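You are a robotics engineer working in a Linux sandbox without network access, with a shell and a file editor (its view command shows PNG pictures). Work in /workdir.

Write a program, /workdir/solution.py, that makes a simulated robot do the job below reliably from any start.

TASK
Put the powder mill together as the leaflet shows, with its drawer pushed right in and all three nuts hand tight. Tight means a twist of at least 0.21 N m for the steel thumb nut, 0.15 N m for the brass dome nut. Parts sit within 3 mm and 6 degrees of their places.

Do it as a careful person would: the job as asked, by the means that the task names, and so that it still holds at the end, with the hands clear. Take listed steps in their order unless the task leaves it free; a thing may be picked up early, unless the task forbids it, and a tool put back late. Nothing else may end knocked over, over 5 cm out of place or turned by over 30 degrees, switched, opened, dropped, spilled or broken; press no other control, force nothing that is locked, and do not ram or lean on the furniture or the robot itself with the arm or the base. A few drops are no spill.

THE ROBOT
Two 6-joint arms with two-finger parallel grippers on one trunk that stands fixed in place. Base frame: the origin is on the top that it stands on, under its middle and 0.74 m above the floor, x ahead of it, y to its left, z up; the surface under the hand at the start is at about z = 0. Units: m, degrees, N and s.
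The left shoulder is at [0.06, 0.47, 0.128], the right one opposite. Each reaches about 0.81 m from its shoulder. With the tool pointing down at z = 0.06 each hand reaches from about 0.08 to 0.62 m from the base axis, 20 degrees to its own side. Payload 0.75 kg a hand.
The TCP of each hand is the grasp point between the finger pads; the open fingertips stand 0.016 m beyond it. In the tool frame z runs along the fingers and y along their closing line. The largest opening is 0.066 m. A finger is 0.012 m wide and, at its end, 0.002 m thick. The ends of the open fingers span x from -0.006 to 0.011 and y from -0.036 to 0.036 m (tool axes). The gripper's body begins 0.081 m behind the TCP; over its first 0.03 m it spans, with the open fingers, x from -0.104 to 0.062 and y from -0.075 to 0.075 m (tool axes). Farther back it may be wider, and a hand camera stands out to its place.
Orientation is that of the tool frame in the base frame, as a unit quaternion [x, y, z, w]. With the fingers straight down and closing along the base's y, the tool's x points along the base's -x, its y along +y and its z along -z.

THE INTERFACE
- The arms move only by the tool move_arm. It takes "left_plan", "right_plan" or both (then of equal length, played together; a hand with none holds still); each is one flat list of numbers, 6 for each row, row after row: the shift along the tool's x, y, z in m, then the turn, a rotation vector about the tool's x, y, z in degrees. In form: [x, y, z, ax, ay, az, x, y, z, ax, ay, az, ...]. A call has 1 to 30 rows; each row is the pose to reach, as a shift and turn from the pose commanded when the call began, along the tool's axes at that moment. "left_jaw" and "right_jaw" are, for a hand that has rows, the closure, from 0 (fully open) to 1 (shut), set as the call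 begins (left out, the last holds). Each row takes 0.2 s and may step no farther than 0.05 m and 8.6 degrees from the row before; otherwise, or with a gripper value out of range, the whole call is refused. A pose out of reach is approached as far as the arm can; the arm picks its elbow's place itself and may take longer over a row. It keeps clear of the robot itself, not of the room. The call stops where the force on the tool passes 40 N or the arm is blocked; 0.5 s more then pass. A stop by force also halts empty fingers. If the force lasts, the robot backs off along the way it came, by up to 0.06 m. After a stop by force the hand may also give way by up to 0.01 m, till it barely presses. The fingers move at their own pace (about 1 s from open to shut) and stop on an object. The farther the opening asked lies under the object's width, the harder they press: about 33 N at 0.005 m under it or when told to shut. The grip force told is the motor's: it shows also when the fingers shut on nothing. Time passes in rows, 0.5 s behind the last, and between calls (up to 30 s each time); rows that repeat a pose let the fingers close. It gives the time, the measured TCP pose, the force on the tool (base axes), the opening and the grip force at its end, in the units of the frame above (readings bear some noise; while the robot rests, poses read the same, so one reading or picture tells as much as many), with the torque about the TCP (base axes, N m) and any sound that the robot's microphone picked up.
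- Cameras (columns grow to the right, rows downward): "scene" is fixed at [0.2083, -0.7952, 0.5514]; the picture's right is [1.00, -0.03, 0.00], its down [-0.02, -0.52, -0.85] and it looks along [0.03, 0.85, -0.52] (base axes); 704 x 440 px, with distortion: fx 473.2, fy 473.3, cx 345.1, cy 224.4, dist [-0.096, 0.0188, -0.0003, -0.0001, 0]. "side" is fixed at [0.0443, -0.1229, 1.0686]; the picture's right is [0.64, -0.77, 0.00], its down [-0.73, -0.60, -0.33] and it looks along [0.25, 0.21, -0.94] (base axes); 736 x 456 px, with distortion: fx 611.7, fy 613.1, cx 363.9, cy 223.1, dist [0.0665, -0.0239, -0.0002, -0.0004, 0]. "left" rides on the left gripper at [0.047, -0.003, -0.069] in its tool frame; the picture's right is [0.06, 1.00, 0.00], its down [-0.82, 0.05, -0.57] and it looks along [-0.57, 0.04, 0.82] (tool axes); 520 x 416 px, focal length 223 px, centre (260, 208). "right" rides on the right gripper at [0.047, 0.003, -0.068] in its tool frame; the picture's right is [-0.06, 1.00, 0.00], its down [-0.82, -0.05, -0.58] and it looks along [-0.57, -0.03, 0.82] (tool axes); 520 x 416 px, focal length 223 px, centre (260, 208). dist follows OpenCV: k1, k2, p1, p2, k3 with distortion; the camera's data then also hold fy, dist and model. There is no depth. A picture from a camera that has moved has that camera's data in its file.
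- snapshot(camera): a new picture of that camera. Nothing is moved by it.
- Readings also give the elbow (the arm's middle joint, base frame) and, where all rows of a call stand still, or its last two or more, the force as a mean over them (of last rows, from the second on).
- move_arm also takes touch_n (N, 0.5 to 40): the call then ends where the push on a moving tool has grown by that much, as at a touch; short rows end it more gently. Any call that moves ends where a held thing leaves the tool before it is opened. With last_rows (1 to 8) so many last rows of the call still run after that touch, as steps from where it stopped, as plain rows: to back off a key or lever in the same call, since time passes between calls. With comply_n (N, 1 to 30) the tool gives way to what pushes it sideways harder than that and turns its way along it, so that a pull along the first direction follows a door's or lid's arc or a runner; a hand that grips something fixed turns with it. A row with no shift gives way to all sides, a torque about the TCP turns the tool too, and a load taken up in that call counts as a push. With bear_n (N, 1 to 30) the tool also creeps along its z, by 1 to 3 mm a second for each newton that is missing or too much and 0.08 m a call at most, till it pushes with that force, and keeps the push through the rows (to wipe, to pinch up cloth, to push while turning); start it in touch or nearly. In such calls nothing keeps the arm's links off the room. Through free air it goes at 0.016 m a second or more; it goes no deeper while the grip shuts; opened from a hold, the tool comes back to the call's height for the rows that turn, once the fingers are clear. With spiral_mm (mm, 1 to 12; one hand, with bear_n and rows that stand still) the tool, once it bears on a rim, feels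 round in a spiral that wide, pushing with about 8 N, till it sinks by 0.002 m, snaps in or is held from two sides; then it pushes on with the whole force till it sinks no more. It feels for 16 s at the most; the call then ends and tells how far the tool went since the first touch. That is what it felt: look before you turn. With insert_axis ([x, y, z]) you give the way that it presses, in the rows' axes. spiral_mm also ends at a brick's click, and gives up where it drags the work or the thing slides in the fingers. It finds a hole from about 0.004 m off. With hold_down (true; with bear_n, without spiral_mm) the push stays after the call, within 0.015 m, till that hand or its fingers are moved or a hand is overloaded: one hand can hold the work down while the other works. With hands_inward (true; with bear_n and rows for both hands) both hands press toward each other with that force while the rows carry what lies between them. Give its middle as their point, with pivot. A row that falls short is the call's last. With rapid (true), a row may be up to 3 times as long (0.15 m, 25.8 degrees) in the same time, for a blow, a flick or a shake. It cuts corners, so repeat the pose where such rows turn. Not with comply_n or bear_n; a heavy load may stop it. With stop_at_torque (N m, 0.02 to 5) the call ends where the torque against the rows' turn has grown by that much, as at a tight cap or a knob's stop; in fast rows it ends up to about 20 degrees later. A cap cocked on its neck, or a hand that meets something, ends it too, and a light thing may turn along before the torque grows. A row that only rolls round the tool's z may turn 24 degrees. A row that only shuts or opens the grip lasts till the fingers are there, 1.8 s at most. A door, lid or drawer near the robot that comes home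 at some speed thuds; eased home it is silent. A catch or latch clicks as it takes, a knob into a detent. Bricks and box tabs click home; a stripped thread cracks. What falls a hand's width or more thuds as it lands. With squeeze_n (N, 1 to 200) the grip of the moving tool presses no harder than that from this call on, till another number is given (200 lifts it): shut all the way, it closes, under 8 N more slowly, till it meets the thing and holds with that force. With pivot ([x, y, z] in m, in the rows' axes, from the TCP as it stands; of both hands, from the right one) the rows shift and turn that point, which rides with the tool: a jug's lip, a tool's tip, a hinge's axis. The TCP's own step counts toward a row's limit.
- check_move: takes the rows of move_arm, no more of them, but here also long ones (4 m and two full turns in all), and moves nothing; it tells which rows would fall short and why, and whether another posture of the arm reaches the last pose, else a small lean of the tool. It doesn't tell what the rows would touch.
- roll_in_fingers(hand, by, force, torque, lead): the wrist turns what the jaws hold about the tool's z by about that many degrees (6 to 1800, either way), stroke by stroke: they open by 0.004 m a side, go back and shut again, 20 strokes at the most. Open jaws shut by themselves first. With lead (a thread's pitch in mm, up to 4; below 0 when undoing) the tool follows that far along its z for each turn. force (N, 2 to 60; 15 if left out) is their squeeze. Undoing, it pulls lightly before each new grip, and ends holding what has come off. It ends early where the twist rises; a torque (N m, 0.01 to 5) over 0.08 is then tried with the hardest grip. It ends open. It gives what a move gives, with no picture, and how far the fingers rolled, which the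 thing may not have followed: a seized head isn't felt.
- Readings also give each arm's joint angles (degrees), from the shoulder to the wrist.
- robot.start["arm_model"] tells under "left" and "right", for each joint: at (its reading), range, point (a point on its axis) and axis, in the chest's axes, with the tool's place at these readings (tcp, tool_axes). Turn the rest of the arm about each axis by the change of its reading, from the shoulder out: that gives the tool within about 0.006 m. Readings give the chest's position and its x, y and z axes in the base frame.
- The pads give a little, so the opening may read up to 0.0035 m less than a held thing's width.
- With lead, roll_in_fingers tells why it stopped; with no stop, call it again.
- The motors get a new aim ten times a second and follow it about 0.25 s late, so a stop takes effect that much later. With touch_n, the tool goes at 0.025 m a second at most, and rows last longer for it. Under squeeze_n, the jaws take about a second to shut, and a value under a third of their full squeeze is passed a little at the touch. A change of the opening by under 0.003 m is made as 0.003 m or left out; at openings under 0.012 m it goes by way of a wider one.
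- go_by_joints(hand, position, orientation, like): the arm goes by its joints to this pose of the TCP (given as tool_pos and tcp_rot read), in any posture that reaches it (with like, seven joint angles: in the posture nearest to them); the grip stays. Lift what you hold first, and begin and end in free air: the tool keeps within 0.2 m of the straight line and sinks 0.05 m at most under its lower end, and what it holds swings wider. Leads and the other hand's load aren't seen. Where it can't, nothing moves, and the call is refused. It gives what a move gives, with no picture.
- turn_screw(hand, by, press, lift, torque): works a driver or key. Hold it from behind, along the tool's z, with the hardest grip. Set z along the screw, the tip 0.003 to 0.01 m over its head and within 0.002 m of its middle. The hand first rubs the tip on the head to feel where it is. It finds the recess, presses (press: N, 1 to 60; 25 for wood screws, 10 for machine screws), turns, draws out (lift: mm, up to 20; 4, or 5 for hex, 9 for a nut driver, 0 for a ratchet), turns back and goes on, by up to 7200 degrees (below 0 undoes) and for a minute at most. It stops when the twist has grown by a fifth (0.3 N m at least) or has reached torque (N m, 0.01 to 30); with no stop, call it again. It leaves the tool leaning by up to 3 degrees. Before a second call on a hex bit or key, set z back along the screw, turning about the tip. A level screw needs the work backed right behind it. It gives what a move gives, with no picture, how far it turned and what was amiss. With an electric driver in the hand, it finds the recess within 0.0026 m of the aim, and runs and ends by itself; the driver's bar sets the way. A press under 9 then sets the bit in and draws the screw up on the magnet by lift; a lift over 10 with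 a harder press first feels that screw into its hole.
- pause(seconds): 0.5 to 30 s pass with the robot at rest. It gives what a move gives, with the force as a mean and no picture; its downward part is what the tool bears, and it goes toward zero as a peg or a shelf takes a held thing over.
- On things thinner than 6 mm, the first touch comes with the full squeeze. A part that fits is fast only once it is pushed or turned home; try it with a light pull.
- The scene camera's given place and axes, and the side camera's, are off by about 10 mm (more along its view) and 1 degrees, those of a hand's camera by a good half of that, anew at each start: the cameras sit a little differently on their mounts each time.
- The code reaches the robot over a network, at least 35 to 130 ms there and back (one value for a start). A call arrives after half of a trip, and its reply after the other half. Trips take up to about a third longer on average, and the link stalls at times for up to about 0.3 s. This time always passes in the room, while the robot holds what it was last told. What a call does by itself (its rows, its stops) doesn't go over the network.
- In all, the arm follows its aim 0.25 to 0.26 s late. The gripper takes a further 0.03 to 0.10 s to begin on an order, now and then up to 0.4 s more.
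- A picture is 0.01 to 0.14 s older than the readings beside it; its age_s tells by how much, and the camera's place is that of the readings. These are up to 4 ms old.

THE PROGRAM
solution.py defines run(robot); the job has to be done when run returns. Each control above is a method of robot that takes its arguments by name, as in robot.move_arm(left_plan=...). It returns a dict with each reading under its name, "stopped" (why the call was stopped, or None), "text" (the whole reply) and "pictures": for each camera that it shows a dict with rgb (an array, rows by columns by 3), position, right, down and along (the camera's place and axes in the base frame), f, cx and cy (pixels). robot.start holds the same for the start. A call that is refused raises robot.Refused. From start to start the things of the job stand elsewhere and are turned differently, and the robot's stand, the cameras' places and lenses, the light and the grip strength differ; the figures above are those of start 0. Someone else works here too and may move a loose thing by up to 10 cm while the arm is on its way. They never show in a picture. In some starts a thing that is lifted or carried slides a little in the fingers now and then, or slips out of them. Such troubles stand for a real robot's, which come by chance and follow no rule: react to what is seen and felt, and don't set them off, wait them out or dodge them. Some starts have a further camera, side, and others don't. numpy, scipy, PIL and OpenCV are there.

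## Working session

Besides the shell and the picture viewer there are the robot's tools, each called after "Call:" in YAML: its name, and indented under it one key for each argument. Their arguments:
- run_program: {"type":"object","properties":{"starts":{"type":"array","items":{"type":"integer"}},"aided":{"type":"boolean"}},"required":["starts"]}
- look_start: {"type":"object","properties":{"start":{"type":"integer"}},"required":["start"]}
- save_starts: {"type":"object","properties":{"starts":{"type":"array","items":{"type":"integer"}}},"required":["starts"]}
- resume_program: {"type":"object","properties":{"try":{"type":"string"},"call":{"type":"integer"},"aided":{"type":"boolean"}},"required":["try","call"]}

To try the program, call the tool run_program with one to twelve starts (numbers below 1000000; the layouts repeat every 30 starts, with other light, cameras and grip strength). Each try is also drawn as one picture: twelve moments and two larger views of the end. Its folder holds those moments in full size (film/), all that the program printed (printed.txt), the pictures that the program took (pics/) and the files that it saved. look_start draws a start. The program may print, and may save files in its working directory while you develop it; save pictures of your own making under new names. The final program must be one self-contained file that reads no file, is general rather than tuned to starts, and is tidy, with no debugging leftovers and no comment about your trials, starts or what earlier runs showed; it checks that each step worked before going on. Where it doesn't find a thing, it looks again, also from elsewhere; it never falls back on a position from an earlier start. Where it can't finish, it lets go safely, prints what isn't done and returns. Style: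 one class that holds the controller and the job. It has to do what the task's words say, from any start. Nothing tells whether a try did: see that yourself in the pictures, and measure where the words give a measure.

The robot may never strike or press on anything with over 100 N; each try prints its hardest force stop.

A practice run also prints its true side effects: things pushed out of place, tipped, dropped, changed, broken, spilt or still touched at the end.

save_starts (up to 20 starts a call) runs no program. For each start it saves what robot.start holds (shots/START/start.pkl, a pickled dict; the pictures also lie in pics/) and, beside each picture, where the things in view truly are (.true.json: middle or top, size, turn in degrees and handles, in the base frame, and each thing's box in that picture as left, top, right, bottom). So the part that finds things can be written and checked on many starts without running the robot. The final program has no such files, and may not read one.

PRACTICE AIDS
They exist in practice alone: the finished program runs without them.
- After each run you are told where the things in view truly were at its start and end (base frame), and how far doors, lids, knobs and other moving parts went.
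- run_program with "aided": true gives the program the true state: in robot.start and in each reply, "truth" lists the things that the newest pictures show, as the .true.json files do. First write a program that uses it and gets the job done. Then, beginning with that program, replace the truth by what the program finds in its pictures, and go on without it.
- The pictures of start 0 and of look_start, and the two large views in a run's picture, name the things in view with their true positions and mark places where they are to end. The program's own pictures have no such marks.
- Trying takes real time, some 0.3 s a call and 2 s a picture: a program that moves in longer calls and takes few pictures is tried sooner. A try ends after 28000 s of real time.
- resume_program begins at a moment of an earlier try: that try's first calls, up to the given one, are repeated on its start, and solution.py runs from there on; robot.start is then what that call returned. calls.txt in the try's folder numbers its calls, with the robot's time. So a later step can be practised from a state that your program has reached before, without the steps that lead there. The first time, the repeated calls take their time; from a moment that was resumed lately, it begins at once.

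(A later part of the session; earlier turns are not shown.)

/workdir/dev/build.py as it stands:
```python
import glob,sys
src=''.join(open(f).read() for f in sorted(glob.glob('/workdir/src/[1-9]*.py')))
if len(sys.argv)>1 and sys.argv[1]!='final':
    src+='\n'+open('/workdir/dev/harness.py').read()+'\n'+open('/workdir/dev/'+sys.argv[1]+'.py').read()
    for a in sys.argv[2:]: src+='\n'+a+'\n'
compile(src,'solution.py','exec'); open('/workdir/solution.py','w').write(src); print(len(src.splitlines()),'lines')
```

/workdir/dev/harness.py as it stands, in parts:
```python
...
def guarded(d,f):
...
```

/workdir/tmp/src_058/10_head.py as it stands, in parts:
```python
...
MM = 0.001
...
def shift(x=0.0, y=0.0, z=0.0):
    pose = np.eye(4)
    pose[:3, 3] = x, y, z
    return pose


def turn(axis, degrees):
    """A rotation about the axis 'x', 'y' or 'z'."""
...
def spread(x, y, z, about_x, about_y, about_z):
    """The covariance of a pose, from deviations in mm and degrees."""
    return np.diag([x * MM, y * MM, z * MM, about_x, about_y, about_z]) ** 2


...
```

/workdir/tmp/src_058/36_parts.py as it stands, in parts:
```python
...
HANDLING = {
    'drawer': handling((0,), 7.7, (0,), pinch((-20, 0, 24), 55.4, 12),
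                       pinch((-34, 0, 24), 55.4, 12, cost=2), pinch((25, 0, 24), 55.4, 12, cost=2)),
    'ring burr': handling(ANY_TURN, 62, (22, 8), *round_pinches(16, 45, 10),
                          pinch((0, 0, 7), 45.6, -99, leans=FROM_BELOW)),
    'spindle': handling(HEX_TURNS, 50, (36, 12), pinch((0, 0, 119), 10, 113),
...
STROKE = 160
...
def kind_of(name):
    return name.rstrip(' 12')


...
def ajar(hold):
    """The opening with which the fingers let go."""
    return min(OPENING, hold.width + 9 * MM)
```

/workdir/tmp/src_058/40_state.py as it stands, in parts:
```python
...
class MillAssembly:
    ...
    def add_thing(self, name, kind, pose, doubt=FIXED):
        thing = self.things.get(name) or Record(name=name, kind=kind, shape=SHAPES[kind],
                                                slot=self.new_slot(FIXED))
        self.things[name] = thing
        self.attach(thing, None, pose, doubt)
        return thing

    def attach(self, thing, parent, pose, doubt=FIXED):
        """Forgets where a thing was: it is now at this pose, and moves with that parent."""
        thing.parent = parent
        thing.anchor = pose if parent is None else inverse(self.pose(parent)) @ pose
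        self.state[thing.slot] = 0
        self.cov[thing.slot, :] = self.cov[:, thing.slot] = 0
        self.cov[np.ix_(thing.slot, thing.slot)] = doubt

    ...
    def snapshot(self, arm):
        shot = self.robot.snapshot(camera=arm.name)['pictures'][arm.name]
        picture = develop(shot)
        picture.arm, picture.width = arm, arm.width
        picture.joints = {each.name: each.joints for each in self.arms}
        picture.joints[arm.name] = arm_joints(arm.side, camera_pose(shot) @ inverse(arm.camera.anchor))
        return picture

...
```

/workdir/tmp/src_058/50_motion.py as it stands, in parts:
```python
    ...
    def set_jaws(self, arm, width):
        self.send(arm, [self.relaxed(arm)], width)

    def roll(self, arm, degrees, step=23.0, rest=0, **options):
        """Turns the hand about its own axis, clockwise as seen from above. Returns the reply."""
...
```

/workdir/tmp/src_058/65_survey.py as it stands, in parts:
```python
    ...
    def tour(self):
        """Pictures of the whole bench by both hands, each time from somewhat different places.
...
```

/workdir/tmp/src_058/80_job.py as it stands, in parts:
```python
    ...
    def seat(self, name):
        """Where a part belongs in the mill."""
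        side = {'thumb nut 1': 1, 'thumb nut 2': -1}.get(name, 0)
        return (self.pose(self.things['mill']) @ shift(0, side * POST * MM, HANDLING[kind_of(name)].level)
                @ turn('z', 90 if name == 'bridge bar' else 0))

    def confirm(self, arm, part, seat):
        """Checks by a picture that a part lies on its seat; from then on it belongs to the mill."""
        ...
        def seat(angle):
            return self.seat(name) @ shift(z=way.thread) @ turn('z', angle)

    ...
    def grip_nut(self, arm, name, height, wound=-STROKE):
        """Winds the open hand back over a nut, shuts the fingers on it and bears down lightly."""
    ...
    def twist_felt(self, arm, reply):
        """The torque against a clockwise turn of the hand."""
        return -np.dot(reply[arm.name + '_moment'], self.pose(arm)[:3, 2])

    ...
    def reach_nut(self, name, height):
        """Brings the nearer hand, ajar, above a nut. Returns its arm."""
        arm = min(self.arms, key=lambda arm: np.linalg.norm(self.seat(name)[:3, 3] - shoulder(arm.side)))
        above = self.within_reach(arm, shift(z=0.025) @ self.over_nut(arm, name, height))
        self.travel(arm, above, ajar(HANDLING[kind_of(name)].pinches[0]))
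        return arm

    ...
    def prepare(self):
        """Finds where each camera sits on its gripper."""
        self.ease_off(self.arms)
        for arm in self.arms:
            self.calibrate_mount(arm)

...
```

Call:
run_program:
  starts: [1048,1049,1050,1051,1052,1053]

```text
start 1048: the program ran to its end; ended at 981 s after 714 calls; force stops 0; side effects: none; picture: runs/060_start1048/film.png
truly, at the start (base frame, m): powder drawer middle [0.202, 0.163, 0.017], turned -176.0 degrees; ring burr middle [0.216, 0.28, 0.011], turned 5.0 degrees; burr spindle middle [0.384, 0.255, 0.078], turned -100.0 degrees; brass hopper middle [0.353, 0.16, 0.027], turned -177.0 degrees; green bridge bar middle [0.094, -0.22, 0.006], turned 100.0 degrees; cream spacer collar middle [0.232, -0.364, 0.009], turned -15.0 degrees; red crank middle [0.329, -0.158, 0.022], turned -94.0 degrees; steel thumb nut middle [0.121, -0.019, 0.007], turned -101.0 degrees; steel thumb nut middle [0.256, -0.189, 0.007], turned 32.0 degrees; brass dome nut middle [0.148, -0.371, 0.011], turned -140.0 degrees; mill leaflet middle [0.507, -0.072, 0.133], turned -101.0 degrees
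truly, at the end (base frame, m): powder drawer middle [0.278, -0.004, 0.025], turned -100.0 degrees; ring burr middle [0.295, -0.009, 0.073], turned -5.0 degrees; burr spindle middle [0.294, -0.008, 0.12], turned -165.0 degrees; brass hopper middle [0.296, -0.009, 0.097], turned -75.0 degrees; green bridge bar middle [0.295, -0.008, 0.136], turned 79.0 degrees; cream spacer collar middle [0.294, -0.008, 0.151], turned 12.0 degrees; red crank middle [0.258, -0.021, 0.182], turned -161.0 degrees; steel thumb nut middle [0.285, -0.059, 0.149], turned 158.0 degrees; steel thumb nut middle [0.304, 0.043, 0.149], turned 95.0 degrees; brass dome nut middle [0.294, -0.009, 0.189], turned -68.0 degrees; red spring clip middle [0.306, 0.442, 0.016], turned -93.0 degrees; pale mould half middle [0.377, 0.521, 0.023], turned -5.0 degrees; red spring clip middle [0.4, 0.425, 0.016], turned -105.0 degrees; mould leaflet middle [0.658, 0.647, 0.133], turned -100.0 degrees
The mill is put together.

start 1049: the program ran to its end; ended at 900 s after 680 calls; force stops 0; side effects: none; picture: runs/060_start1049/film.png
truly, at the start (base frame, m): powder drawer middle [0.114, -0.094, 0.017], turned -121.0 degrees; ring burr middle [0.209, -0.26, 0.011], turned 38.0 degrees; burr spindle middle [0.316, 0.106, 0.078], turned -78.0 degrees; brass hopper middle [0.338, 0.013, 0.027], turned 154.0 degrees; green bridge bar middle [0.273, -0.432, 0.006], turned -37.0 degrees; cream spacer collar middle [0.412, -0.178, 0.009], turned 119.0 degrees; red crank middle [0.452, -0.52, 0.022], turned 108.0 degrees; steel thumb nut middle [0.414, -0.299, 0.007], turned 89.0 degrees; steel thumb nut middle [0.316, -0.327, 0.007], turned -58.0 degrees; brass dome nut middle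 [0.476, -0.374, 0.011], turned -150.0 degrees; mould leaflet middle [0.417, 0.574, 0.133], turned -78.0 degrees; pale mould half middle [0.207, 0.349, 0.023], turned 17.0 degrees; red spring clip middle [0.265, 0.269, 0.016], turned -83.0 degrees; red spring clip middle [0.172, 0.249, 0.016], turned -71.0 degrees; dark mould half middle [0.131, 0.691, 0.023], turned 8.0 degrees; mill leaflet middle [0.585, -0.127, 0.133], turned -82.0 degrees
truly, at the end (base frame, m): powder drawer middle [0.319, -0.173, 0.025], turned -78.0 degrees; ring burr middle [0.336, -0.17, 0.073], turned 55.0 degrees; burr spindle middle [0.336, -0.17, 0.12], turned 158.0 degrees; brass hopper middle [0.336, -0.17, 0.097], turned 144.0 degrees; green bridge bar middle [0.337, -0.17, 0.136], turned 102.0 degrees; cream spacer collar middle [0.336, -0.17, 0.151], turned -30.0 degrees; red crank middle [0.309, -0.196, 0.183], turned -137.0 degrees; steel thumb nut middle [0.325, -0.12, 0.149], turned 173.0 degrees; steel thumb nut middle [0.347, -0.222, 0.149], turned 69.0 degrees; brass dome nut middle [0.336, -0.17, 0.189], turned -134.0 degrees; mould leaflet middle [0.417, 0.574, 0.133], turned -78.0 degrees; pale mould half middle [0.207, 0.349, 0.023], turned 17.0 degrees; red spring clip middle [0.265, 0.269, 0.016], turned -83.0 degrees; red spring clip middle [0.172, 0.249, 0.016], turned -71.0 degrees; dark mould half middle [0.131, 0.691, 0.023], turned 8.0 degrees; piercing pin middle [0.171, 0.796, 0.042], turned -78.0 degrees
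The mill is put together.

start 1050: the program ran to its end; ended at 954 s after 729 calls; force stops 0; side effects: none; picture: runs/060_start1050/film.png
truly, at the start (base frame, m): powder drawer middle [0.162, 0.164, 0.017], turned -67.0 degrees; ring burr middle [0.215, 0.397, 0.011], turned -87.0 degrees; burr spindle middle [0.369, 0.305, 0.078], turned -87.0 degrees; brass hopper middle [0.49, 0.28, 0.027], turned 84.0 degrees; green bridge bar middle [0.398, -0.161, 0.006], turned -102.0 degrees; cream spacer collar middle [0.322, -0.353, 0.009], turned -107.0 degrees; red crank middle [0.315, 0.138, 0.022], turned -165.0 degrees; steel thumb nut middle [0.305, -0.085, 0.007], turned 132.0 degrees; steel thumb nut middle [0.228, -0.226, 0.007], turned -22.0 degrees; brass dome nut middle [0.351, -0.272, 0.011], turned 101.0 degrees; mill leaflet middle [0.573, -0.001, 0.133], turned -89.0 degrees; red spring clip middle [0.25, 0.469, 0.016], turned -80.0 degrees; red spring clip middle [0.345, 0.474, 0.016], turned -92.0 degrees
truly, at the end (base frame, m): powder drawer middle [0.326, 0.026, 0.025], turned -87.0 degrees; ring burr middle [0.343, 0.027, 0.073], turned -101.0 degrees; burr spindle middle [0.343, 0.028, 0.12], turned -30.0 degrees; brass hopper middle [0.343, 0.027, 0.097], turned -177.0 degrees; green bridge bar middle [0.343, 0.028, 0.136], turned -87.0 degrees; cream spacer collar middle [0.343, 0.028, 0.151], turned 83.0 degrees; red crank middle [0.312, 0.006, 0.182], turned -145.0 degrees; steel thumb nut middle [0.34, 0.08, 0.149], turned 135.0 degrees; steel thumb nut middle [0.346, -0.024, 0.149], turned -47.0 degrees; brass dome nut middle [0.343, 0.028, 0.189], turned -54.0 degrees; red spring clip middle [0.345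, 0.474, 0.016], turned -92.0 degrees; red spring clip middle [0.25, 0.469, 0.016], turned -80.0 degrees; pale mould half middle [0.301, 0.561, 0.023], turned 8.0 degrees; mould leaflet middle [0.544, 0.749, 0.133], turned -87.0 degrees
The mill is put together.

start 1051: the program ran to its end; ended at 984 s after 734 calls; force stops 0; side effects: none; picture: runs/060_start1051/film.png
truly, at the start (base frame, m): powder drawer middle [0.23, 0.203, 0.017], turned -166.0 degrees; ring burr middle [0.147, 0.329, 0.011], turned -178.0 degrees; burr spindle middle [0.391, 0.265, 0.078], turned -94.0 degrees; brass hopper middle [0.403, 0.132, 0.027], turned -104.0 degrees; green bridge bar middle [0.408, -0.153, 0.006], turned 67.0 degrees; cream spacer collar middle [0.44, -0.301, 0.009], turned -155.0 degrees; red crank middle [0.157, 0.042, 0.022], turned -139.0 degrees; steel thumb nut middle [0.164, -0.071, 0.007], turned 82.0 degrees; steel thumb nut middle [0.248, -0.172, 0.007], turned -59.0 degrees; brass dome nut middle [0.472, -0.151, 0.011], turned -82.0 degrees; red spring clip middle [0.293, 0.442, 0.016], turned -87.0 degrees; red spring clip middle [0.388, 0.436, 0.016], turned -99.0 degrees; mill leaflet middle [0.61, -0.105, 0.133], turned -94.0 degrees; pale mould half middle [0.355, 0.528, 0.023], turned 1.0 degrees
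truly, at the end (base frame, m): powder drawer middle [0.316, -0.006, 0.025], turned -93.0 degrees; ring burr middle [0.333, -0.007, 0.073], turned 178.0 degrees; burr spindle middle [0.332, -0.006, 0.12], turned -36.0 degrees; brass hopper middle [0.333, -0.007, 0.097], turned -14.0 degrees; green bridge bar middle [0.333, -0.005, 0.136], turned 86.0 degrees; cream spacer collar middle [0.333, -0.006, 0.151], turned -123.0 degrees; red crank middle [0.298, -0.023, 0.182], turned -153.0 degrees; steel thumb nut middle [0.336, 0.046, 0.149], turned 80.0 degrees; steel thumb nut middle [0.329, -0.058, 0.149], turned -139.0 degrees; brass dome nut middle [0.332, -0.006, 0.189], turned -31.0 degrees; red spring clip middle [0.293, 0.442, 0.016], turned -87.0 degrees; pale mould half middle [0.355, 0.528, 0.023], turned 1.0 degrees; red spring clip middle [0.388, 0.436, 0.016], turned -99.0 degrees; mould leaflet middle [0.619, 0.686, 0.133], turned -94.0 degrees
The mill is put together.

start 1052: the program ran to its end; ended at 1442 s after 1140 calls; force stops 0; side effects: none; picture: runs/060_start1052/film.png
truly, at the start (base frame, m): powder drawer middle [0.134, -0.028, 0.017], turned -61.0 degrees; ring burr middle [0.322, 0.041, 0.011], turned -147.0 degrees; burr spindle middle [0.347, 0.176, 0.078], turned -86.0 degrees; brass hopper middle [0.44, 0.283, 0.027], turned -1.0 degrees; green bridge bar middle [0.207, -0.223, 0.006], turned -48.0 degrees; cream spacer collar middle [0.15, -0.13, 0.009], turned -96.0 degrees; red crank middle [0.415, -0.108, 0.022], turned -105.0 degrees; steel thumb nut middle [0.287, -0.193, 0.007], turned 0.0 degrees; steel thumb nut middle [0.323, -0.239, 0.007], turned 173.0 degrees; brass dome nut middle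 [0.4, -0.298, 0.011], turned 16.0 degrees; red spring clip middle [0.224, 0.337, 0.016], turned -79.0 degrees; red spring clip middle [0.319, 0.345, 0.016], turned -91.0 degrees; mill leaflet middle [0.603, -0.105, 0.133], turned -87.0 degrees
truly, at the end (base frame, m): powder drawer middle [0.311, -0.101, 0.025], turned -86.0 degrees; ring burr middle [0.328, -0.101, 0.073], turned -159.0 degrees; burr spindle middle [0.327, -0.101, 0.12], turned -148.0 degrees; brass hopper middle [0.329, -0.101, 0.097], turned -174.0 degrees; green bridge bar middle [0.328, -0.1, 0.136], turned -86.0 degrees; cream spacer collar middle [0.327, -0.101, 0.151], turned -141.0 degrees; red crank middle [0.297, -0.124, 0.182], turned -143.0 degrees; steel thumb nut middle [0.324, -0.049, 0.149], turned -6.0 degrees; steel thumb nut middle [0.332, -0.153, 0.149], turned -66.0 degrees; brass dome nut middle [0.327, -0.101, 0.189], turned 121.0 degrees; pale mould half middle [0.273, 0.431, 0.023], turned 9.0 degrees; red spring clip middle [0.319, 0.345, 0.016], turned -91.0 degrees; red spring clip middle [0.224, 0.337, 0.016], turned -79.0 degrees; mould leaflet middle [0.512, 0.625, 0.133], turned -86.0 degrees; dark mould half middle [0.246, 0.781, 0.023], turned 0.0 degrees
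tighten the thumb nut 2: the thumb nut 2 does not get tight
The mill is put together.

start 1053: the program ran to its end; ended at 1012 s after 742 calls; force stops 0; side effects: none; picture: runs/060_start1053/film.png
truly, at the start (base frame, m): powder drawer middle [0.261, 0.203, 0.017], turned 86.0 degrees; ring burr middle [0.134, 0.069, 0.011], turned 157.0 degrees; burr spindle middle [0.387, 0.267, 0.078], turned -103.0 degrees; brass hopper middle [0.391, 0.17, 0.027], turned 1.0 degrees; green bridge bar middle [0.108, -0.282, 0.006], turned -171.0 degrees; cream spacer collar middle [0.134, -0.062, 0.009], turned -133.0 degrees; red crank middle [0.304, -0.135, 0.022], turned 88.0 degrees; steel thumb nut middle [0.207, -0.112, 0.007], turned 10.0 degrees; steel thumb nut middle [0.242, -0.207, 0.007], turned -23.0 degrees; brass dome nut middle [0.119, -0.195, 0.011], turned 35.0 degrees; mill leaflet middle [0.559, -0.055, 0.133], turned -103.0 degrees; red spring clip middle [0.41, 0.436, 0.016], turned -108.0 degrees; red spring clip middle [0.318, 0.457, 0.016], turned -96.0 degrees
truly, at the end (base frame, m): powder drawer middle [0.27, 0.012, 0.025], turned -103.0 degrees; ring burr middle [0.287, 0.008, 0.073], turned 143.0 degrees; burr spindle middle [0.286, 0.008, 0.121], turned -168.0 degrees; brass hopper middle [0.287, 0.007, 0.097], turned 96.0 degrees; green bridge bar middle [0.286, 0.008, 0.136], turned 77.0 degrees; cream spacer collar middle [0.286, 0.008, 0.151], turned -164.0 degrees; red crank middle [0.249, -0.004, 0.182], turned -163.0 degrees; steel thumb nut middle [0.275, -0.043, 0.149], turned -120.0 degrees; steel thumb nut middle [0.298, 0.058, 0.149], turned -179.0 degrees; brass dome nut middle [0.285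, 0.007, 0.19], turned -56.0 degrees; red spring clip middle [0.318, 0.457, 0.016], turned -96.0 degrees; pale mould half middle [0.392, 0.532, 0.023], turned -8.0 degrees; red spring clip middle [0.41, 0.436, 0.016], turned -108.0 degrees
The mill is put together.
```

```bash
cd /workdir; cmp solution.py tmp/solution_058.py && echo same; awk '$4=="go_by_joints"{printf "%s(%s) ",$1,$2}' runs/060_start1052/calls.txt; echo; cd dev; python build.py t12 "MAXCALLS=1300" "UNTIL=12"
```

```text
same
1(0.8) 2(1.5) 425(529.6) 426(530.3) 438(544.4) 439(545.2) 458(567.6) 459(568.4) 477(590.2) 478(591.0) 544(702.9) 545(703.7) 566(729.8) 567(730.5) 580(744.6) 581(745.4) 594(758.6) 595(759.4) 610(777.1) 611(777.9) 624(791.7) 625(792.5) 646(819.3) 647(820.1) 667(844.5) 668(845.3) 684(863.9) 685(864.6) 702(880.7) 703(881.4) 714(892.6) 715(893.4) 734(917.8) 735(918.5) 747(930.7) 748(931.5) 768(956.7) 769(957.5) 785(976.1) 786(976.9) 798(989.1) 799(989.8) 809(1003.8) 810(1004.5) 846(1056.9) 847(1057.6) 863(1075.8) 864(1076.6) 882(1097.8) 883(1098.5) 1088(1363.3) 1089(1364.1) 1109(1389.6) 1110(1390.3) 
2181 lines
```

Call:
run_program:
  starts: [1052]
  aided: true

```text
start 1052: the program ran to its end; ended at 898 s after 719 calls; force stops 0; side effects: none; picture: runs/061_start1052/film.png
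truly, at the start (base frame, m): powder drawer middle [0.134, -0.028, 0.017], turned -61.0 degrees; ring burr middle [0.322, 0.041, 0.011], turned -147.0 degrees; burr spindle middle [0.347, 0.176, 0.078], turned -86.0 degrees; brass hopper middle [0.44, 0.283, 0.027], turned -1.0 degrees; green bridge bar middle [0.207, -0.223, 0.006], turned -48.0 degrees; cream spacer collar middle [0.15, -0.13, 0.009], turned -96.0 degrees; red crank middle [0.415, -0.108, 0.022], turned -105.0 degrees; steel thumb nut middle [0.287, -0.193, 0.007], turned 0.0 degrees; steel thumb nut middle [0.323, -0.239, 0.007], turned 173.0 degrees; brass dome nut middle [0.4, -0.298, 0.011], turned 16.0 degrees; red spring clip middle [0.224, 0.337, 0.016], turned -79.0 degrees; red spring clip middle [0.319, 0.345, 0.016], turned -91.0 degrees; mill leaflet middle [0.603, -0.105, 0.133], turned -87.0 degrees
truly, at the end (base frame, m): powder drawer middle [0.31, -0.101, 0.025], turned -86.0 degrees; ring burr middle [0.328, -0.101, 0.073], turned -159.0 degrees; burr spindle middle [0.328, -0.101, 0.12], turned 64.0 degrees; brass hopper middle [0.328, -0.101, 0.097], turned 142.0 degrees; green bridge bar middle [0.328, -0.1, 0.136], turned -86.0 degrees; cream spacer collar middle [0.22, 0.042, 0.009], turned -111.0 degrees; red crank middle [0.415, -0.108, 0.022], turned -105.0 degrees; steel thumb nut middle [0.332, -0.153, 0.149], turned 63.0 degrees; steel thumb nut middle [0.324, -0.049, 0.149], turned -168.0 degrees; brass dome nut middle [0.4, -0.298, 0.011], turned 16.0 degrees; pale mould half middle [0.273, 0.431, 0.023], turned 9.0 degrees; red spring clip middle [0.319, 0.345, 0.016], turned -91.0 degrees; mill leaflet middle [0.603, -0.105, 0.133], turned -87.0 degrees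; red spring clip middle [0.224, 0.337, 0.016], turned -79.0 degrees; mould leaflet middle [0.512, 0.625, 0.133], turned -86.0 degrees; dark mould half middle [0.246, 0.781, 0.023], turned 0.0 degrees
calls 719 steps 12 wall 1156 cpu 62 {'go_by_joints': (34, 53), 'move_arm': (560, 989), 'snapshot': (125, 54)}
```

```bash
cd /workdir; cp tmp/solution_058.py solution.py; awk '/===== tighten/{p=1; printf "\n%s\n",$0} p&&/regrip/{match($0,/true \[[^]]*\] y-?[0-9]+/); printf "\n w%s %s:",$3,substr($0,RSTART+5,RLENGTH-5)} p&&/twist/{printf " %s@%s",$2,$4; l=$0} p&&/DRAWN/{sub(/.* w /,"",l); printf " => %s | %s",l,$0} p&&/!!/{print}' runs/061_start1052/log.txt | sed 's/  */ /g' | cut -c1-260
```

```text
===== tighten the thumb nut 1 # 376

 w0.0264 [ 1.4 52.2 149. ] y-160: 0.02@159
 w0.0271 [ 1.4 52.2 148. ] y-120: 0.05@159
 w0.0267 [ 1.4 52.2 147. ] y-79: 0.08@159
 w0.0271 [ 1.4 52.2 146. ] y-32: 0.07@159
 w0.0271 [ 1.4 52.2 145. ] y8: 0.10@160
 w0.0267 [ 1.4 52.2 144. ] y56: 0.09@160
 w0.0271 [ 1.4 52.2 143. ] y95: 0.19@123 0.20@128 0.14@133 0.15@138 0.01@144 0.18@148 0.26@153 0.29@158 0.25@163 => 0.0267 tcp [ 0.5 54.4 161.1] | DRAWN [0.18 0.21] idle 0.07
 w0.0267 [ 1.4 52.2 142. ] y-168: 0.29@-147 0.22@-141 0.16@-136 0.12@-131 0.05@-126 0.28@-122 0.31@-117 0.26@-112 => 0.0271 tcp [ -4.1 53. 162.6] | DRAWN [0.22 0.24] idle 0.07
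 w0.0267 [ 1.4 52.2 142. ] y-169: 0.33@-143 0.22@-138 0.14@-132 0.10@-127 0.19@-122 0.33@-118 0.26@-113 0.22@-107 0.19@-102 => 0.0271 tcp [ -3.6 53.4 162.4] | DRAWN [0.26 0.26] idle 0.07
 w0.0271 [ 1.4 52.2 142. ] y-170: -0.04@-141 0.03@-136 => 0.0244 tcp [ 7.1 53.2 162.3] | DRAWN [0 0] idle 0.07
 w0.0271 [ 1.4 52.2 142. ] y-170: 0.01@-141 0.04@-136 0.18@-132 => 0.0241 tcp [ 7.7 52.3 162.7] | DRAWN [0. 0.11] idle 0.07
 w0.0271 [ 1.4 52.2 142. ] y-170: 0.27@-144 0.27@-140 0.21@-134 0.12@-129 0.15@-124 0.27@-120 0.28@-114 0.25@-109 0.19@-104 0.12@-99 0.05@-94 => 0.0264 tcp [ -3.6 53.9 163.1] | DRAWN [0.2 0.21] idle 0.07
 w0.0271 [ 1.4 52.2 142. ] y-171: 0.06@-141 0.05@-136 => 0.0244 tcp [ 6.9 53. 162.5] | DRAWN [0 0] idle 0.07
 w0.0271 [ 1.4 52.2 142. ] y-171: 0.33@-142 0.22@-137 0.22@-132 0.08@-126 0.12@-122 0.23@-117 0.30@-112 0.27@-107 0.16@-102 0.09@-97 => 0.0271 tcp [ -4.2 53.7 163.4] | DRAWN [0.22 0.25] idle 0.07
===== tighten the thumb nut 2 # 560

 w0.0264 [ 2.1 -52.2 149. ] y74: 0.06@159
 w0.0271 [ 2.1 -52.2 148. ] y115: 0.06@160
 w0.0267 [ 2.1 -52.2 147. ] y155: 0.09@159
 w0.0271 [ 2.1 -52.2 146. ] y-160: 0.10@160
 w0.0271 [ 2.1 -52.2 145. ] y-122: 0.08@159
 w0.0264 [ 2.1 -52.2 144. ] y-77: 0.04@160
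 w0.0271 [ 2.1 -52.2 143. ] y-37: 0.24@118 0.25@123 0.28@128 0.21@133 => 0.0264 tcp [ -0.3 -48.8 163.9] | DRAWN [0.18 0.21] idle 0.07
 w0.0264 [ 2.1 -52.2 142. ] y66: 0.22@-150 0.27@-145 0.28@-140 0.11@-135 0.15@-130 => 0.0261 tcp [ 4. -52.9 163.9] | DRAWN [0.2 0.21] idle 0.07
 w0.0267 [ 2.1 -52.2 142. ] y62: 0.32@-145 0.33@-140 0.21@-134 => 0.0267 tcp [ 1.8 -52.5 162.5] | DRAWN [0.25 0.26] idle 0.07
 w0.0271 [ 2.1 -52.2 142. ] y61: 0.34@-144 0.27@-139 0.21@-134 0.18@-129 0.11@-124 0.29@-120 0.26@-114 0.20@-109 => 0.0271 tcp [ -4.3 -50.6 161.8] | DRAWN [0.22 0.27] idle 0.07
 w0.0271 [ 2.1 -52.2 142. ] y60: -0.05@-140 0.15@-136 => 0.0244 tcp [ 6.9 -52.2 162.4] | DRAWN [0. 0.08] idle 0.07
 w0.0271 [ 2.1 -52.2 142. ] y61: 0.27@-141 0.21@-136 0.20@-130 0.14@-125 0.17@-120 0.27@-116 => 0.0264 tcp [ -4.3 -51.2 162. ] | DRAWN [0.2 0.2] idle 0.07
 w0.0271 [ 2.1 -52.2 142. ] y60: 0.30@-142 0.22@-137 0.05@-131 => 0.0261 tcp [ 3.9 -53.1 162.2] | DRAWN [0.15 0.23] idle 0.07
 w0.0271 [ 2.1 -52.2 142. ] y60: 0.33@-142 0.28@-137 0.11@-132 => 0.0267 tcp [ 2.2 -52.7 161.1] | DRAWN [0.21 0.26] idle 0.07!! calls 719 steps 12 wall 1156 cpu 62 {'go_by_joints': (34, 53), 'move_arm': (560, 989), 'snapshot': (125, 54)}
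```

```bash
cd /workdir; sed -n '878,905p' runs/060_start1052/calls.txt | tr '\n' ';' | cut -c1-900; ls runs/060_start1052/pics | grep -E '^(8[6-9]|90)[0-9]_.*png' | tr '\n' ' '
```

```text
878 1094.5 s move_arm;879 1095.3 s move_arm;880 1096.0 s move_arm;881 1097.0 s move_arm;882 1097.8 s go_by_joints;883 1098.5 s go_by_joints;884 1100.1 s move_arm;885 1101.7 s move_arm;886 1103.2 s move_arm;887 1104.8 s move_arm;888 1106.3 s move_arm;889 1107.8 s move_arm;890 1109.4 s move_arm;891 1110.7 s move_arm;892 1111.8 s move_arm;893 1111.8 s snapshot;894 1117.5 s move_arm;895 1117.5 s snapshot;896 1118.6 s move_arm;897 1118.6 s snapshot;898 1120.1 s move_arm;899 1121.3 s move_arm;900 1122.5 s move_arm;901 1122.5 s snapshot;902 1125.8 s move_arm;903 1125.8 s snapshot;904 1126.8 s move_arm;905 1127.6 s move_arm;
866_right.png 868_right.png 870_right.png 872_right.png 874_right.png 876_right.png 878_left.png 880_left.png 882_left.png 885_left.png 887_left.png 889_left.png 892_right.png 894_right.png 
```

```bash
cd /workdir; cat > solution.py <<'EOF'
def run(robot):
    def nuts():
        r = robot.snapshot(camera='right')
        return [(t['centre'], t['yaw']) for t in r['truth'] if t['name'] == 'steel thumb nut']
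    print('before', nuts(), robot.start['right_gripper_width'])
    for torque in (0.21, 0.21, 0.21, 0.26, 0.26, 0.35):
        r = robot.roll_in_fingers(hand='right', by=40, force=60, torque=torque, lead=1.17)
        print(torque, {k: v for k, v in r.items() if not k.startswith(('left_', 'right_', 'chest')) and k not in ('text', 'pictures', 'truth', 't')}, nuts())
EOF
```

```text
(no output)
```

Call:
resume_program:
  try: "060_start1052"
  call: 891
  aided: true

```text
start 1052: the program ran to its end; ended at 1174 s after 13 calls; force stops 0; side effects: mill nut is still touched; mill bridge is still touched; picture: runs/062_start1052/film.png
truly, at the start (base frame, m): powder drawer middle [0.134, -0.028, 0.017], turned -61.0 degrees; ring burr middle [0.322, 0.041, 0.011], turned -147.0 degrees; burr spindle middle [0.347, 0.176, 0.078], turned -86.0 degrees; brass hopper middle [0.44, 0.283, 0.027], turned -1.0 degrees; green bridge bar middle [0.207, -0.223, 0.006], turned -48.0 degrees; cream spacer collar middle [0.15, -0.13, 0.009], turned -96.0 degrees; red crank middle [0.415, -0.108, 0.022], turned -105.0 degrees; steel thumb nut middle [0.287, -0.193, 0.007], turned 0.0 degrees; steel thumb nut middle [0.323, -0.239, 0.007], turned 173.0 degrees; brass dome nut middle [0.4, -0.298, 0.011], turned 16.0 degrees; red spring clip middle [0.224, 0.337, 0.016], turned -79.0 degrees; red spring clip middle [0.319, 0.345, 0.016], turned -91.0 degrees; mill leaflet middle [0.603, -0.105, 0.133], turned -87.0 degrees
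truly, at the end (base frame, m): powder drawer middle [0.311, -0.101, 0.025], turned -86.0 degrees; ring burr middle [0.328, -0.101, 0.073], turned -159.0 degrees; burr spindle middle [0.327, -0.101, 0.12], turned 64.0 degrees; brass hopper middle [0.329, -0.101, 0.097], turned -174.0 degrees; green bridge bar middle [0.328, -0.1, 0.136], turned -86.0 degrees; cream spacer collar middle [0.22, 0.039, 0.009], turned -111.0 degrees; red crank middle [0.415, -0.108, 0.022], turned -105.0 degrees; steel thumb nut middle [0.324, -0.049, 0.149], turned -7.0 degrees; steel thumb nut middle [0.332, -0.153, 0.149], turned -60.0 degrees; brass dome nut middle [0.4, -0.298, 0.011], turned 16.0 degrees; pale mould half middle [0.273, 0.431, 0.023], turned 9.0 degrees; mill leaflet middle [0.603, -0.105, 0.133], turned -87.0 degrees; red spring clip middle [0.319, 0.345, 0.016], turned -91.0 degrees; red spring clip middle [0.224, 0.337, 0.016], turned -79.0 degrees; mould leaflet middle [0.512, 0.625, 0.133], turned -86.0 degrees; dark mould half middle [0.246, 0.781, 0.023], turned 0.0 degrees
before [([0.324, -0.049, 0.149], -7.0), ([0.332, -0.153, 0.149], -66.0)] 0.037
0.21 {'stopped': 'the grip shut on nothing', 'fingers rolled': 30.0, 'strokes': 2} [([0.324, -0.049, 0.149], -7.0), ([0.332, -0.153, 0.149], -66.0)]
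0.21 {'stopped': 'the grip shut on nothing', 'fingers rolled': 7.0, 'strokes': 1} [([0.324, -0.049, 0.149], -7.0), ([0.332, -0.153, 0.149], -64.0)]
0.21 {'stopped': 'the jaws are shut, and hold nothing', 'fingers rolled': 0.0, 'strokes': 0} [([0.324, -0.049, 0.149], -7.0), ([0.332, -0.153, 0.149], -63.0)]
0.26 {'stopped': 'the jaws are shut, and hold nothing', 'fingers rolled': 0.0, 'strokes': 0} [([0.324, -0.049, 0.149], -7.0), ([0.332, -0.153, 0.149], -63.0)]
0.26 {'stopped': 'the jaws are shut, and hold nothing', 'fingers rolled': 0.0, 'strokes': 0} [([0.324, -0.049, 0.149], -7.0), ([0.332, -0.153, 0.149], -62.0)]
0.35 {'stopped': 'the jaws are shut, and hold nothing', 'fingers rolled': 0.0, 'strokes': 0} [([0.324, -0.049, 0.149], -7.0), ([0.332, -0.153, 0.149], -60.0)]
```

```bash
cd /workdir; cp tmp/solution_058.py solution.py
```

```text
(no output)
```

```bash
cd /workdir/dev; cat > t21.py <<'EOF'
class Probe(Dev):
    def go(s):
        T={t['name']:t for t in s.robot.truth}; M=shift(.328,-.101)@turn('z',4)
        mill=s.add_thing('mill','mill',M,spread(1,1,0,0,0,.5))
        for n in('ring burr','spindle','hopper','bridge bar','thumb nut 1','thumb nut 2'): s.attach(s.add_thing(n,kind_of(n),s.seat(n)),mill,s.seat(n))
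        s.add_thing('leaflet 0','leaflet',shift(.603,-.105)@turn('z',3))
        s.prepare(); s.tour(); s.tour(); name='thumb nut 2'; hold=HANDLING['thumb nut'].pinches[0]
        arm=s.reach_nut(name,0); s.confirm(arm,s.things[name],lambda:s.seat(name))
        def yaw():
            r=s.robot.snapshot(camera=arm.name); return [t['yaw'] for t in r['truth'] if t['name']=='steel thumb nut' and t['centre'][1]<-.12]
        def stroke(step,n,wound=-STROKE):
            s.grip_nut(arm,name,0,wound); out=[f'{yaw()}']; w=arm.width
            for k in range(n):
                f=s.twist_felt(arm,s.roll(arm,step,step=3,rest=6)); out.append(f'{f:.2f}@{(yaw() or [999])[0]:.0f}')
                if abs(arm.width-w)>1*MM: break
            s.set_jaws(arm,ajar(hold)); print('## stroke',step,*out,'after',yaw())
        stroke(3,7); stroke(3,7,-100)
        for k in range(2):
            stroke(-4,18,60); stroke(4,26); stroke(3,7); stroke(3,7)
def run(robot):
    robot.move_arm(right_plan=[0,0,-.02,0,0,0,0,0,-.05,0,0,0,0,0,-.09,0,0,0,0,0,-.13,0,0,0])
    st=dict(robot.pause(seconds=1)); st['pictures']={}
    for c in('left','right'): r=robot.snapshot(camera=c); st['pictures'][c]=r['pictures'][c]; st['truth']=r['truth']
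    class R:
        start=st; Refused=robot.Refused
        def __getattr__(s,k): return getattr(robot,k)
    guarded(Probe(R()),Probe.go)
    print(*[l for l in open('log.txt') if l.startswith('##')],sep='')
EOF
python build.py t21
```

```text
2144 lines
```

Call:
resume_program:
  try: "060_start1052"
  call: 891
  aided: true

```text
start 1052: the program ran to its end; ended at 1512 s after 394 calls; force stops 0; side effects: none; picture: runs/063_start1052/film.png
truly, at the start (base frame, m): powder drawer middle [0.134, -0.028, 0.017], turned -61.0 degrees; ring burr middle [0.322, 0.041, 0.011], turned -147.0 degrees; burr spindle middle [0.347, 0.176, 0.078], turned -86.0 degrees; brass hopper middle [0.44, 0.283, 0.027], turned -1.0 degrees; green bridge bar middle [0.207, -0.223, 0.006], turned -48.0 degrees; cream spacer collar middle [0.15, -0.13, 0.009], turned -96.0 degrees; red crank middle [0.415, -0.108, 0.022], turned -105.0 degrees; steel thumb nut middle [0.287, -0.193, 0.007], turned 0.0 degrees; steel thumb nut middle [0.323, -0.239, 0.007], turned 173.0 degrees; brass dome nut middle [0.4, -0.298, 0.011], turned 16.0 degrees; red spring clip middle [0.224, 0.337, 0.016], turned -79.0 degrees; red spring clip middle [0.319, 0.345, 0.016], turned -91.0 degrees; mill leaflet middle [0.603, -0.105, 0.133], turned -87.0 degrees
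truly, at the end (base frame, m): powder drawer middle [0.311, -0.101, 0.025], turned -86.0 degrees; ring burr middle [0.328, -0.101, 0.073], turned -159.0 degrees; burr spindle middle [0.327, -0.101, 0.12], turned 64.0 degrees; brass hopper middle [0.329, -0.101, 0.097], turned -174.0 degrees; green bridge bar middle [0.328, -0.1, 0.136], turned -86.0 degrees; cream spacer collar middle [0.22, 0.039, 0.009], turned -111.0 degrees; red crank middle [0.415, -0.108, 0.022], turned -105.0 degrees; steel thumb nut middle [0.324, -0.049, 0.149], turned -6.0 degrees; steel thumb nut middle [0.332, -0.153, 0.149], turned -61.0 degrees; brass dome nut middle [0.4, -0.298, 0.011], turned 16.0 degrees; pale mould half middle [0.273, 0.431, 0.023], turned 9.0 degrees; mill leaflet middle [0.603, -0.105, 0.133], turned -87.0 degrees; red spring clip middle [0.319, 0.345, 0.016], turned -91.0 degrees; red spring clip middle [0.224, 0.337, 0.016], turned -79.0 degrees; mould leaflet middle [0.512, 0.625, 0.133], turned -86.0 degrees; dark mould half middle [0.246, 0.781, 0.023], turned 0.0 degrees
calls 390 steps 0 wall 669 cpu 9 {'go_by_joints': (2, 1), 'move_arm': (212, 579), 'snapshot': (176, 82)}
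## stroke 3 [-66.0] 0.23@-66 0.25@-66 0.16@-66 0.10@-66 0.02@-66 0.07@-66 0.24@-66 after [-66.0]
## stroke 3 [-66.0] 0.29@-66 0.14@-67 0.12@-67 0.17@-67 0.05@-67 -0.03@-67 0.14@-67 after [-67.0]
## stroke -4 [-67.0] -0.20@-66 -0.12@-66 -0.10@-66 -0.13@-66 -0.16@-66 -0.29@-65 -0.25@-64 -0.27@-64 -0.30@-63 -0.09@-63 -0.10@-63 -0.12@-63 -0.13@-63 -0.24@-62 -0.24@-62 -0.24@-61 -0.28@-61 -0.18@-60 after [-60.0]
## stroke 4 [-60.0] 0.18@-60 0.06@-60 0.06@-60 0.23@-60 0.29@-61 0.25@-61 0.25@-61 0.16@-62 0.08@-62 0.21@-62 0.25@-62 0.29@-62 0.21@-63 after [-63.0]
## stroke 3 [-63.0] 0.22@-63 0.18@-63 0.15@-63 0.09@-63 0.06@-63 0.26@-63 0.25@-63 after [-63.0]
## stroke 3 [-63.0] 0.22@-63 0.21@-63 0.17@-63 0.12@-63 0.10@-63 0.17@-63 0.29@-63 after [-63.0]
## stroke -4 [-63.0] -0.21@-63 -0.18@-63 -0.14@-63 -0.10@-62 -0.15@-62 -0.23@-62 -0.31@-61 -0.28@-58 -0.15@-54 -0.06@-49 -0.09@-45 -0.06@-41 -0.01@-37 -0.03@-33 -0.03@-28 -0.08@-24 -0.05@-20 -0.11@-16 after [-16.0]
## stroke 4 [-16.0] 0.06@-19 0.02@-23 0.09@-27 0.01@-31 0.09@-35 0.03@-39 0.10@-43 0.09@-47 0.18@-50 0.22@-54 0.27@-56 0.27@-58 0.19@-58 0.24@-58 0.17@-58 0.15@-58 0.07@-58 0.18@-58 0.26@-59 0.25@-59 0.20@-59 0.20@-60 0.17@-60 0.13@-60 0.08@-60 0.22@-60 after [-60.0]
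## stroke 3 [-60.0] 0.15@-60 0.13@-60 0.07@-60 0.08@-60 0.19@-60 0.26@-60 0.29@-61 after [-61.0]
## stroke 3 [-61.0] 0.21@-61 0.13@-61 0.02@-61 0.06@-61 0.23@-61 0.31@-61 0.33@-61 after [-61.0]
```

```bash
cd /workdir; cp tmp/solution_058.py solution.py
```

```text
(no output)
```

```bash
cd /workdir/dev; python build.py final; cmp ../solution.py ../tmp/solution_058.py && echo "identical to the build of runs 058-060"; tail -5 ../solution.py
```

```text
2034 lines
identical to the build of runs 058-060
            print('The mill is put together.')


def run(robot):
    MillAssembly(robot).run()
```

Call:
run_program:
  starts: [1054,1055]

```text
start 1054: the program ran to its end; ended at 1113 s after 770 calls; force stops 0; side effects: none; picture: runs/064_start1054/film.png
truly, at the start (base frame, m): powder drawer middle [0.207, 0.162, 0.017], turned 30.0 degrees; ring burr middle [0.438, 0.362, 0.011], turned -87.0 degrees; burr spindle middle [0.391, 0.262, 0.078], turned -95.0 degrees; brass hopper middle [0.393, 0.131, 0.027], turned 73.0 degrees; green bridge bar middle [0.153, -0.18, 0.006], turned 99.0 degrees; cream spacer collar middle [0.447, -0.114, 0.009], turned 175.0 degrees; red crank middle [0.255, -0.206, 0.022], turned 80.0 degrees; steel thumb nut middle [0.201, -0.002, 0.007], turned 141.0 degrees; steel thumb nut middle [0.364, -0.128, 0.007], turned 104.0 degrees; brass dome nut middle [0.35, -0.184, 0.011], turned -71.0 degrees; mill leaflet middle [0.614, -0.01, 0.133], turned -95.0 degrees; red spring clip middle [0.297, 0.442, 0.016], turned -88.0 degrees; red spring clip middle [0.392, 0.433, 0.016], turned -100.0 degrees
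truly, at the end (base frame, m): powder drawer middle [0.309, -0.005, 0.025], turned -95.0 degrees; ring burr middle [0.326, -0.008, 0.073], turned -121.0 degrees; burr spindle middle [0.326, -0.007, 0.12], turned 20.0 degrees; brass hopper middle [0.326, -0.009, 0.097], turned -179.0 degrees; green bridge bar middle [0.326, -0.007, 0.136], turned 85.0 degrees; cream spacer collar middle [0.326, -0.007, 0.151], turned 156.0 degrees; red crank middle [0.291, -0.023, 0.182], turned -155.0 degrees; steel thumb nut middle [0.321, -0.059, 0.149], turned -9.0 degrees; steel thumb nut middle [0.33, 0.044, 0.149], turned 54.0 degrees; brass dome nut middle [0.325, -0.007, 0.189], turned 35.0 degrees; red spring clip middle [0.297, 0.442, 0.016], turned -88.0 degrees; pale mould half middle [0.361, 0.526, 0.023], turned 0.0 degrees; red spring clip middle [0.392, 0.433, 0.016], turned -100.0 degrees; mould leaflet middle [0.629, 0.677, 0.133], turned -95.0 degrees
start the drawer: the drawer is not where it was
The mill is put together.

start 1055: the program ran to its end; ended at 1043 s after 780 calls; force stops 0; side effects: none; picture: runs/064_start1055/film.png
truly, at the start (base frame, m): powder drawer middle [0.222, 0.017, 0.017], turned -168.0 degrees; ring burr middle [0.368, 0.226, 0.011], turned 62.0 degrees; burr spindle middle [0.356, 0.143, 0.078], turned -83.0 degrees; brass hopper middle [0.409, -0.019, 0.027], turned -49.0 degrees; green bridge bar middle [0.497, -0.446, 0.006], turned -99.0 degrees; cream spacer collar middle [0.225, -0.126, 0.009], turned 116.0 degrees; red crank middle [0.451, -0.286, 0.022], turned 57.0 degrees; steel thumb nut middle [0.294, -0.311, 0.007], turned -167.0 degrees; steel thumb nut middle [0.235, -0.253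, 0.007], turned 85.0 degrees; brass dome nut middle [0.405, -0.38, 0.011], turned -109.0 degrees; pale mould half middle [0.27, 0.394, 0.023], turned 12.0 degrees; mould leaflet middle [0.5, 0.599, 0.133], turned -83.0 degrees; red spring clip middle [0.32, 0.31, 0.016], turned -88.0 degrees; red spring clip middle [0.226, 0.298, 0.016], turned -76.0 degrees; dark mould half middle [0.226, 0.742, 0.023], turned 3.0 degrees; mill leaflet middle [0.616, -0.124, 0.133], turned -82.0 degrees
truly, at the end (base frame, m): powder drawer middle [0.333, -0.137, 0.025], turned -83.0 degrees; ring burr middle [0.35, -0.134, 0.073], turned -71.0 degrees; burr spindle middle [0.35, -0.136, 0.12], turned -26.0 degrees; brass hopper middle [0.351, -0.134, 0.097], turned 10.0 degrees; green bridge bar middle [0.35, -0.135, 0.136], turned 97.0 degrees; cream spacer collar middle [0.35, -0.135, 0.151], turned 164.0 degrees; red crank middle [0.32, -0.16, 0.182], turned -141.0 degrees; steel thumb nut middle [0.357, -0.186, 0.149], turned -144.0 degrees; steel thumb nut middle [0.344, -0.083, 0.149], turned -151.0 degrees; brass dome nut middle [0.349, -0.136, 0.189], turned 17.0 degrees; pale mould half middle [0.27, 0.394, 0.023], turned 12.0 degrees; mould leaflet middle [0.5, 0.599, 0.133], turned -83.0 degrees; red spring clip middle [0.32, 0.31, 0.016], turned -88.0 degrees; red spring clip middle [0.226, 0.298, 0.016], turned -76.0 degrees; piercing pin middle [0.238, 0.839, 0.042], turned -83.0 degrees; piercing pin middle [0.276, 0.844, 0.042], turned -83.0 degrees
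The mill is put together.
```

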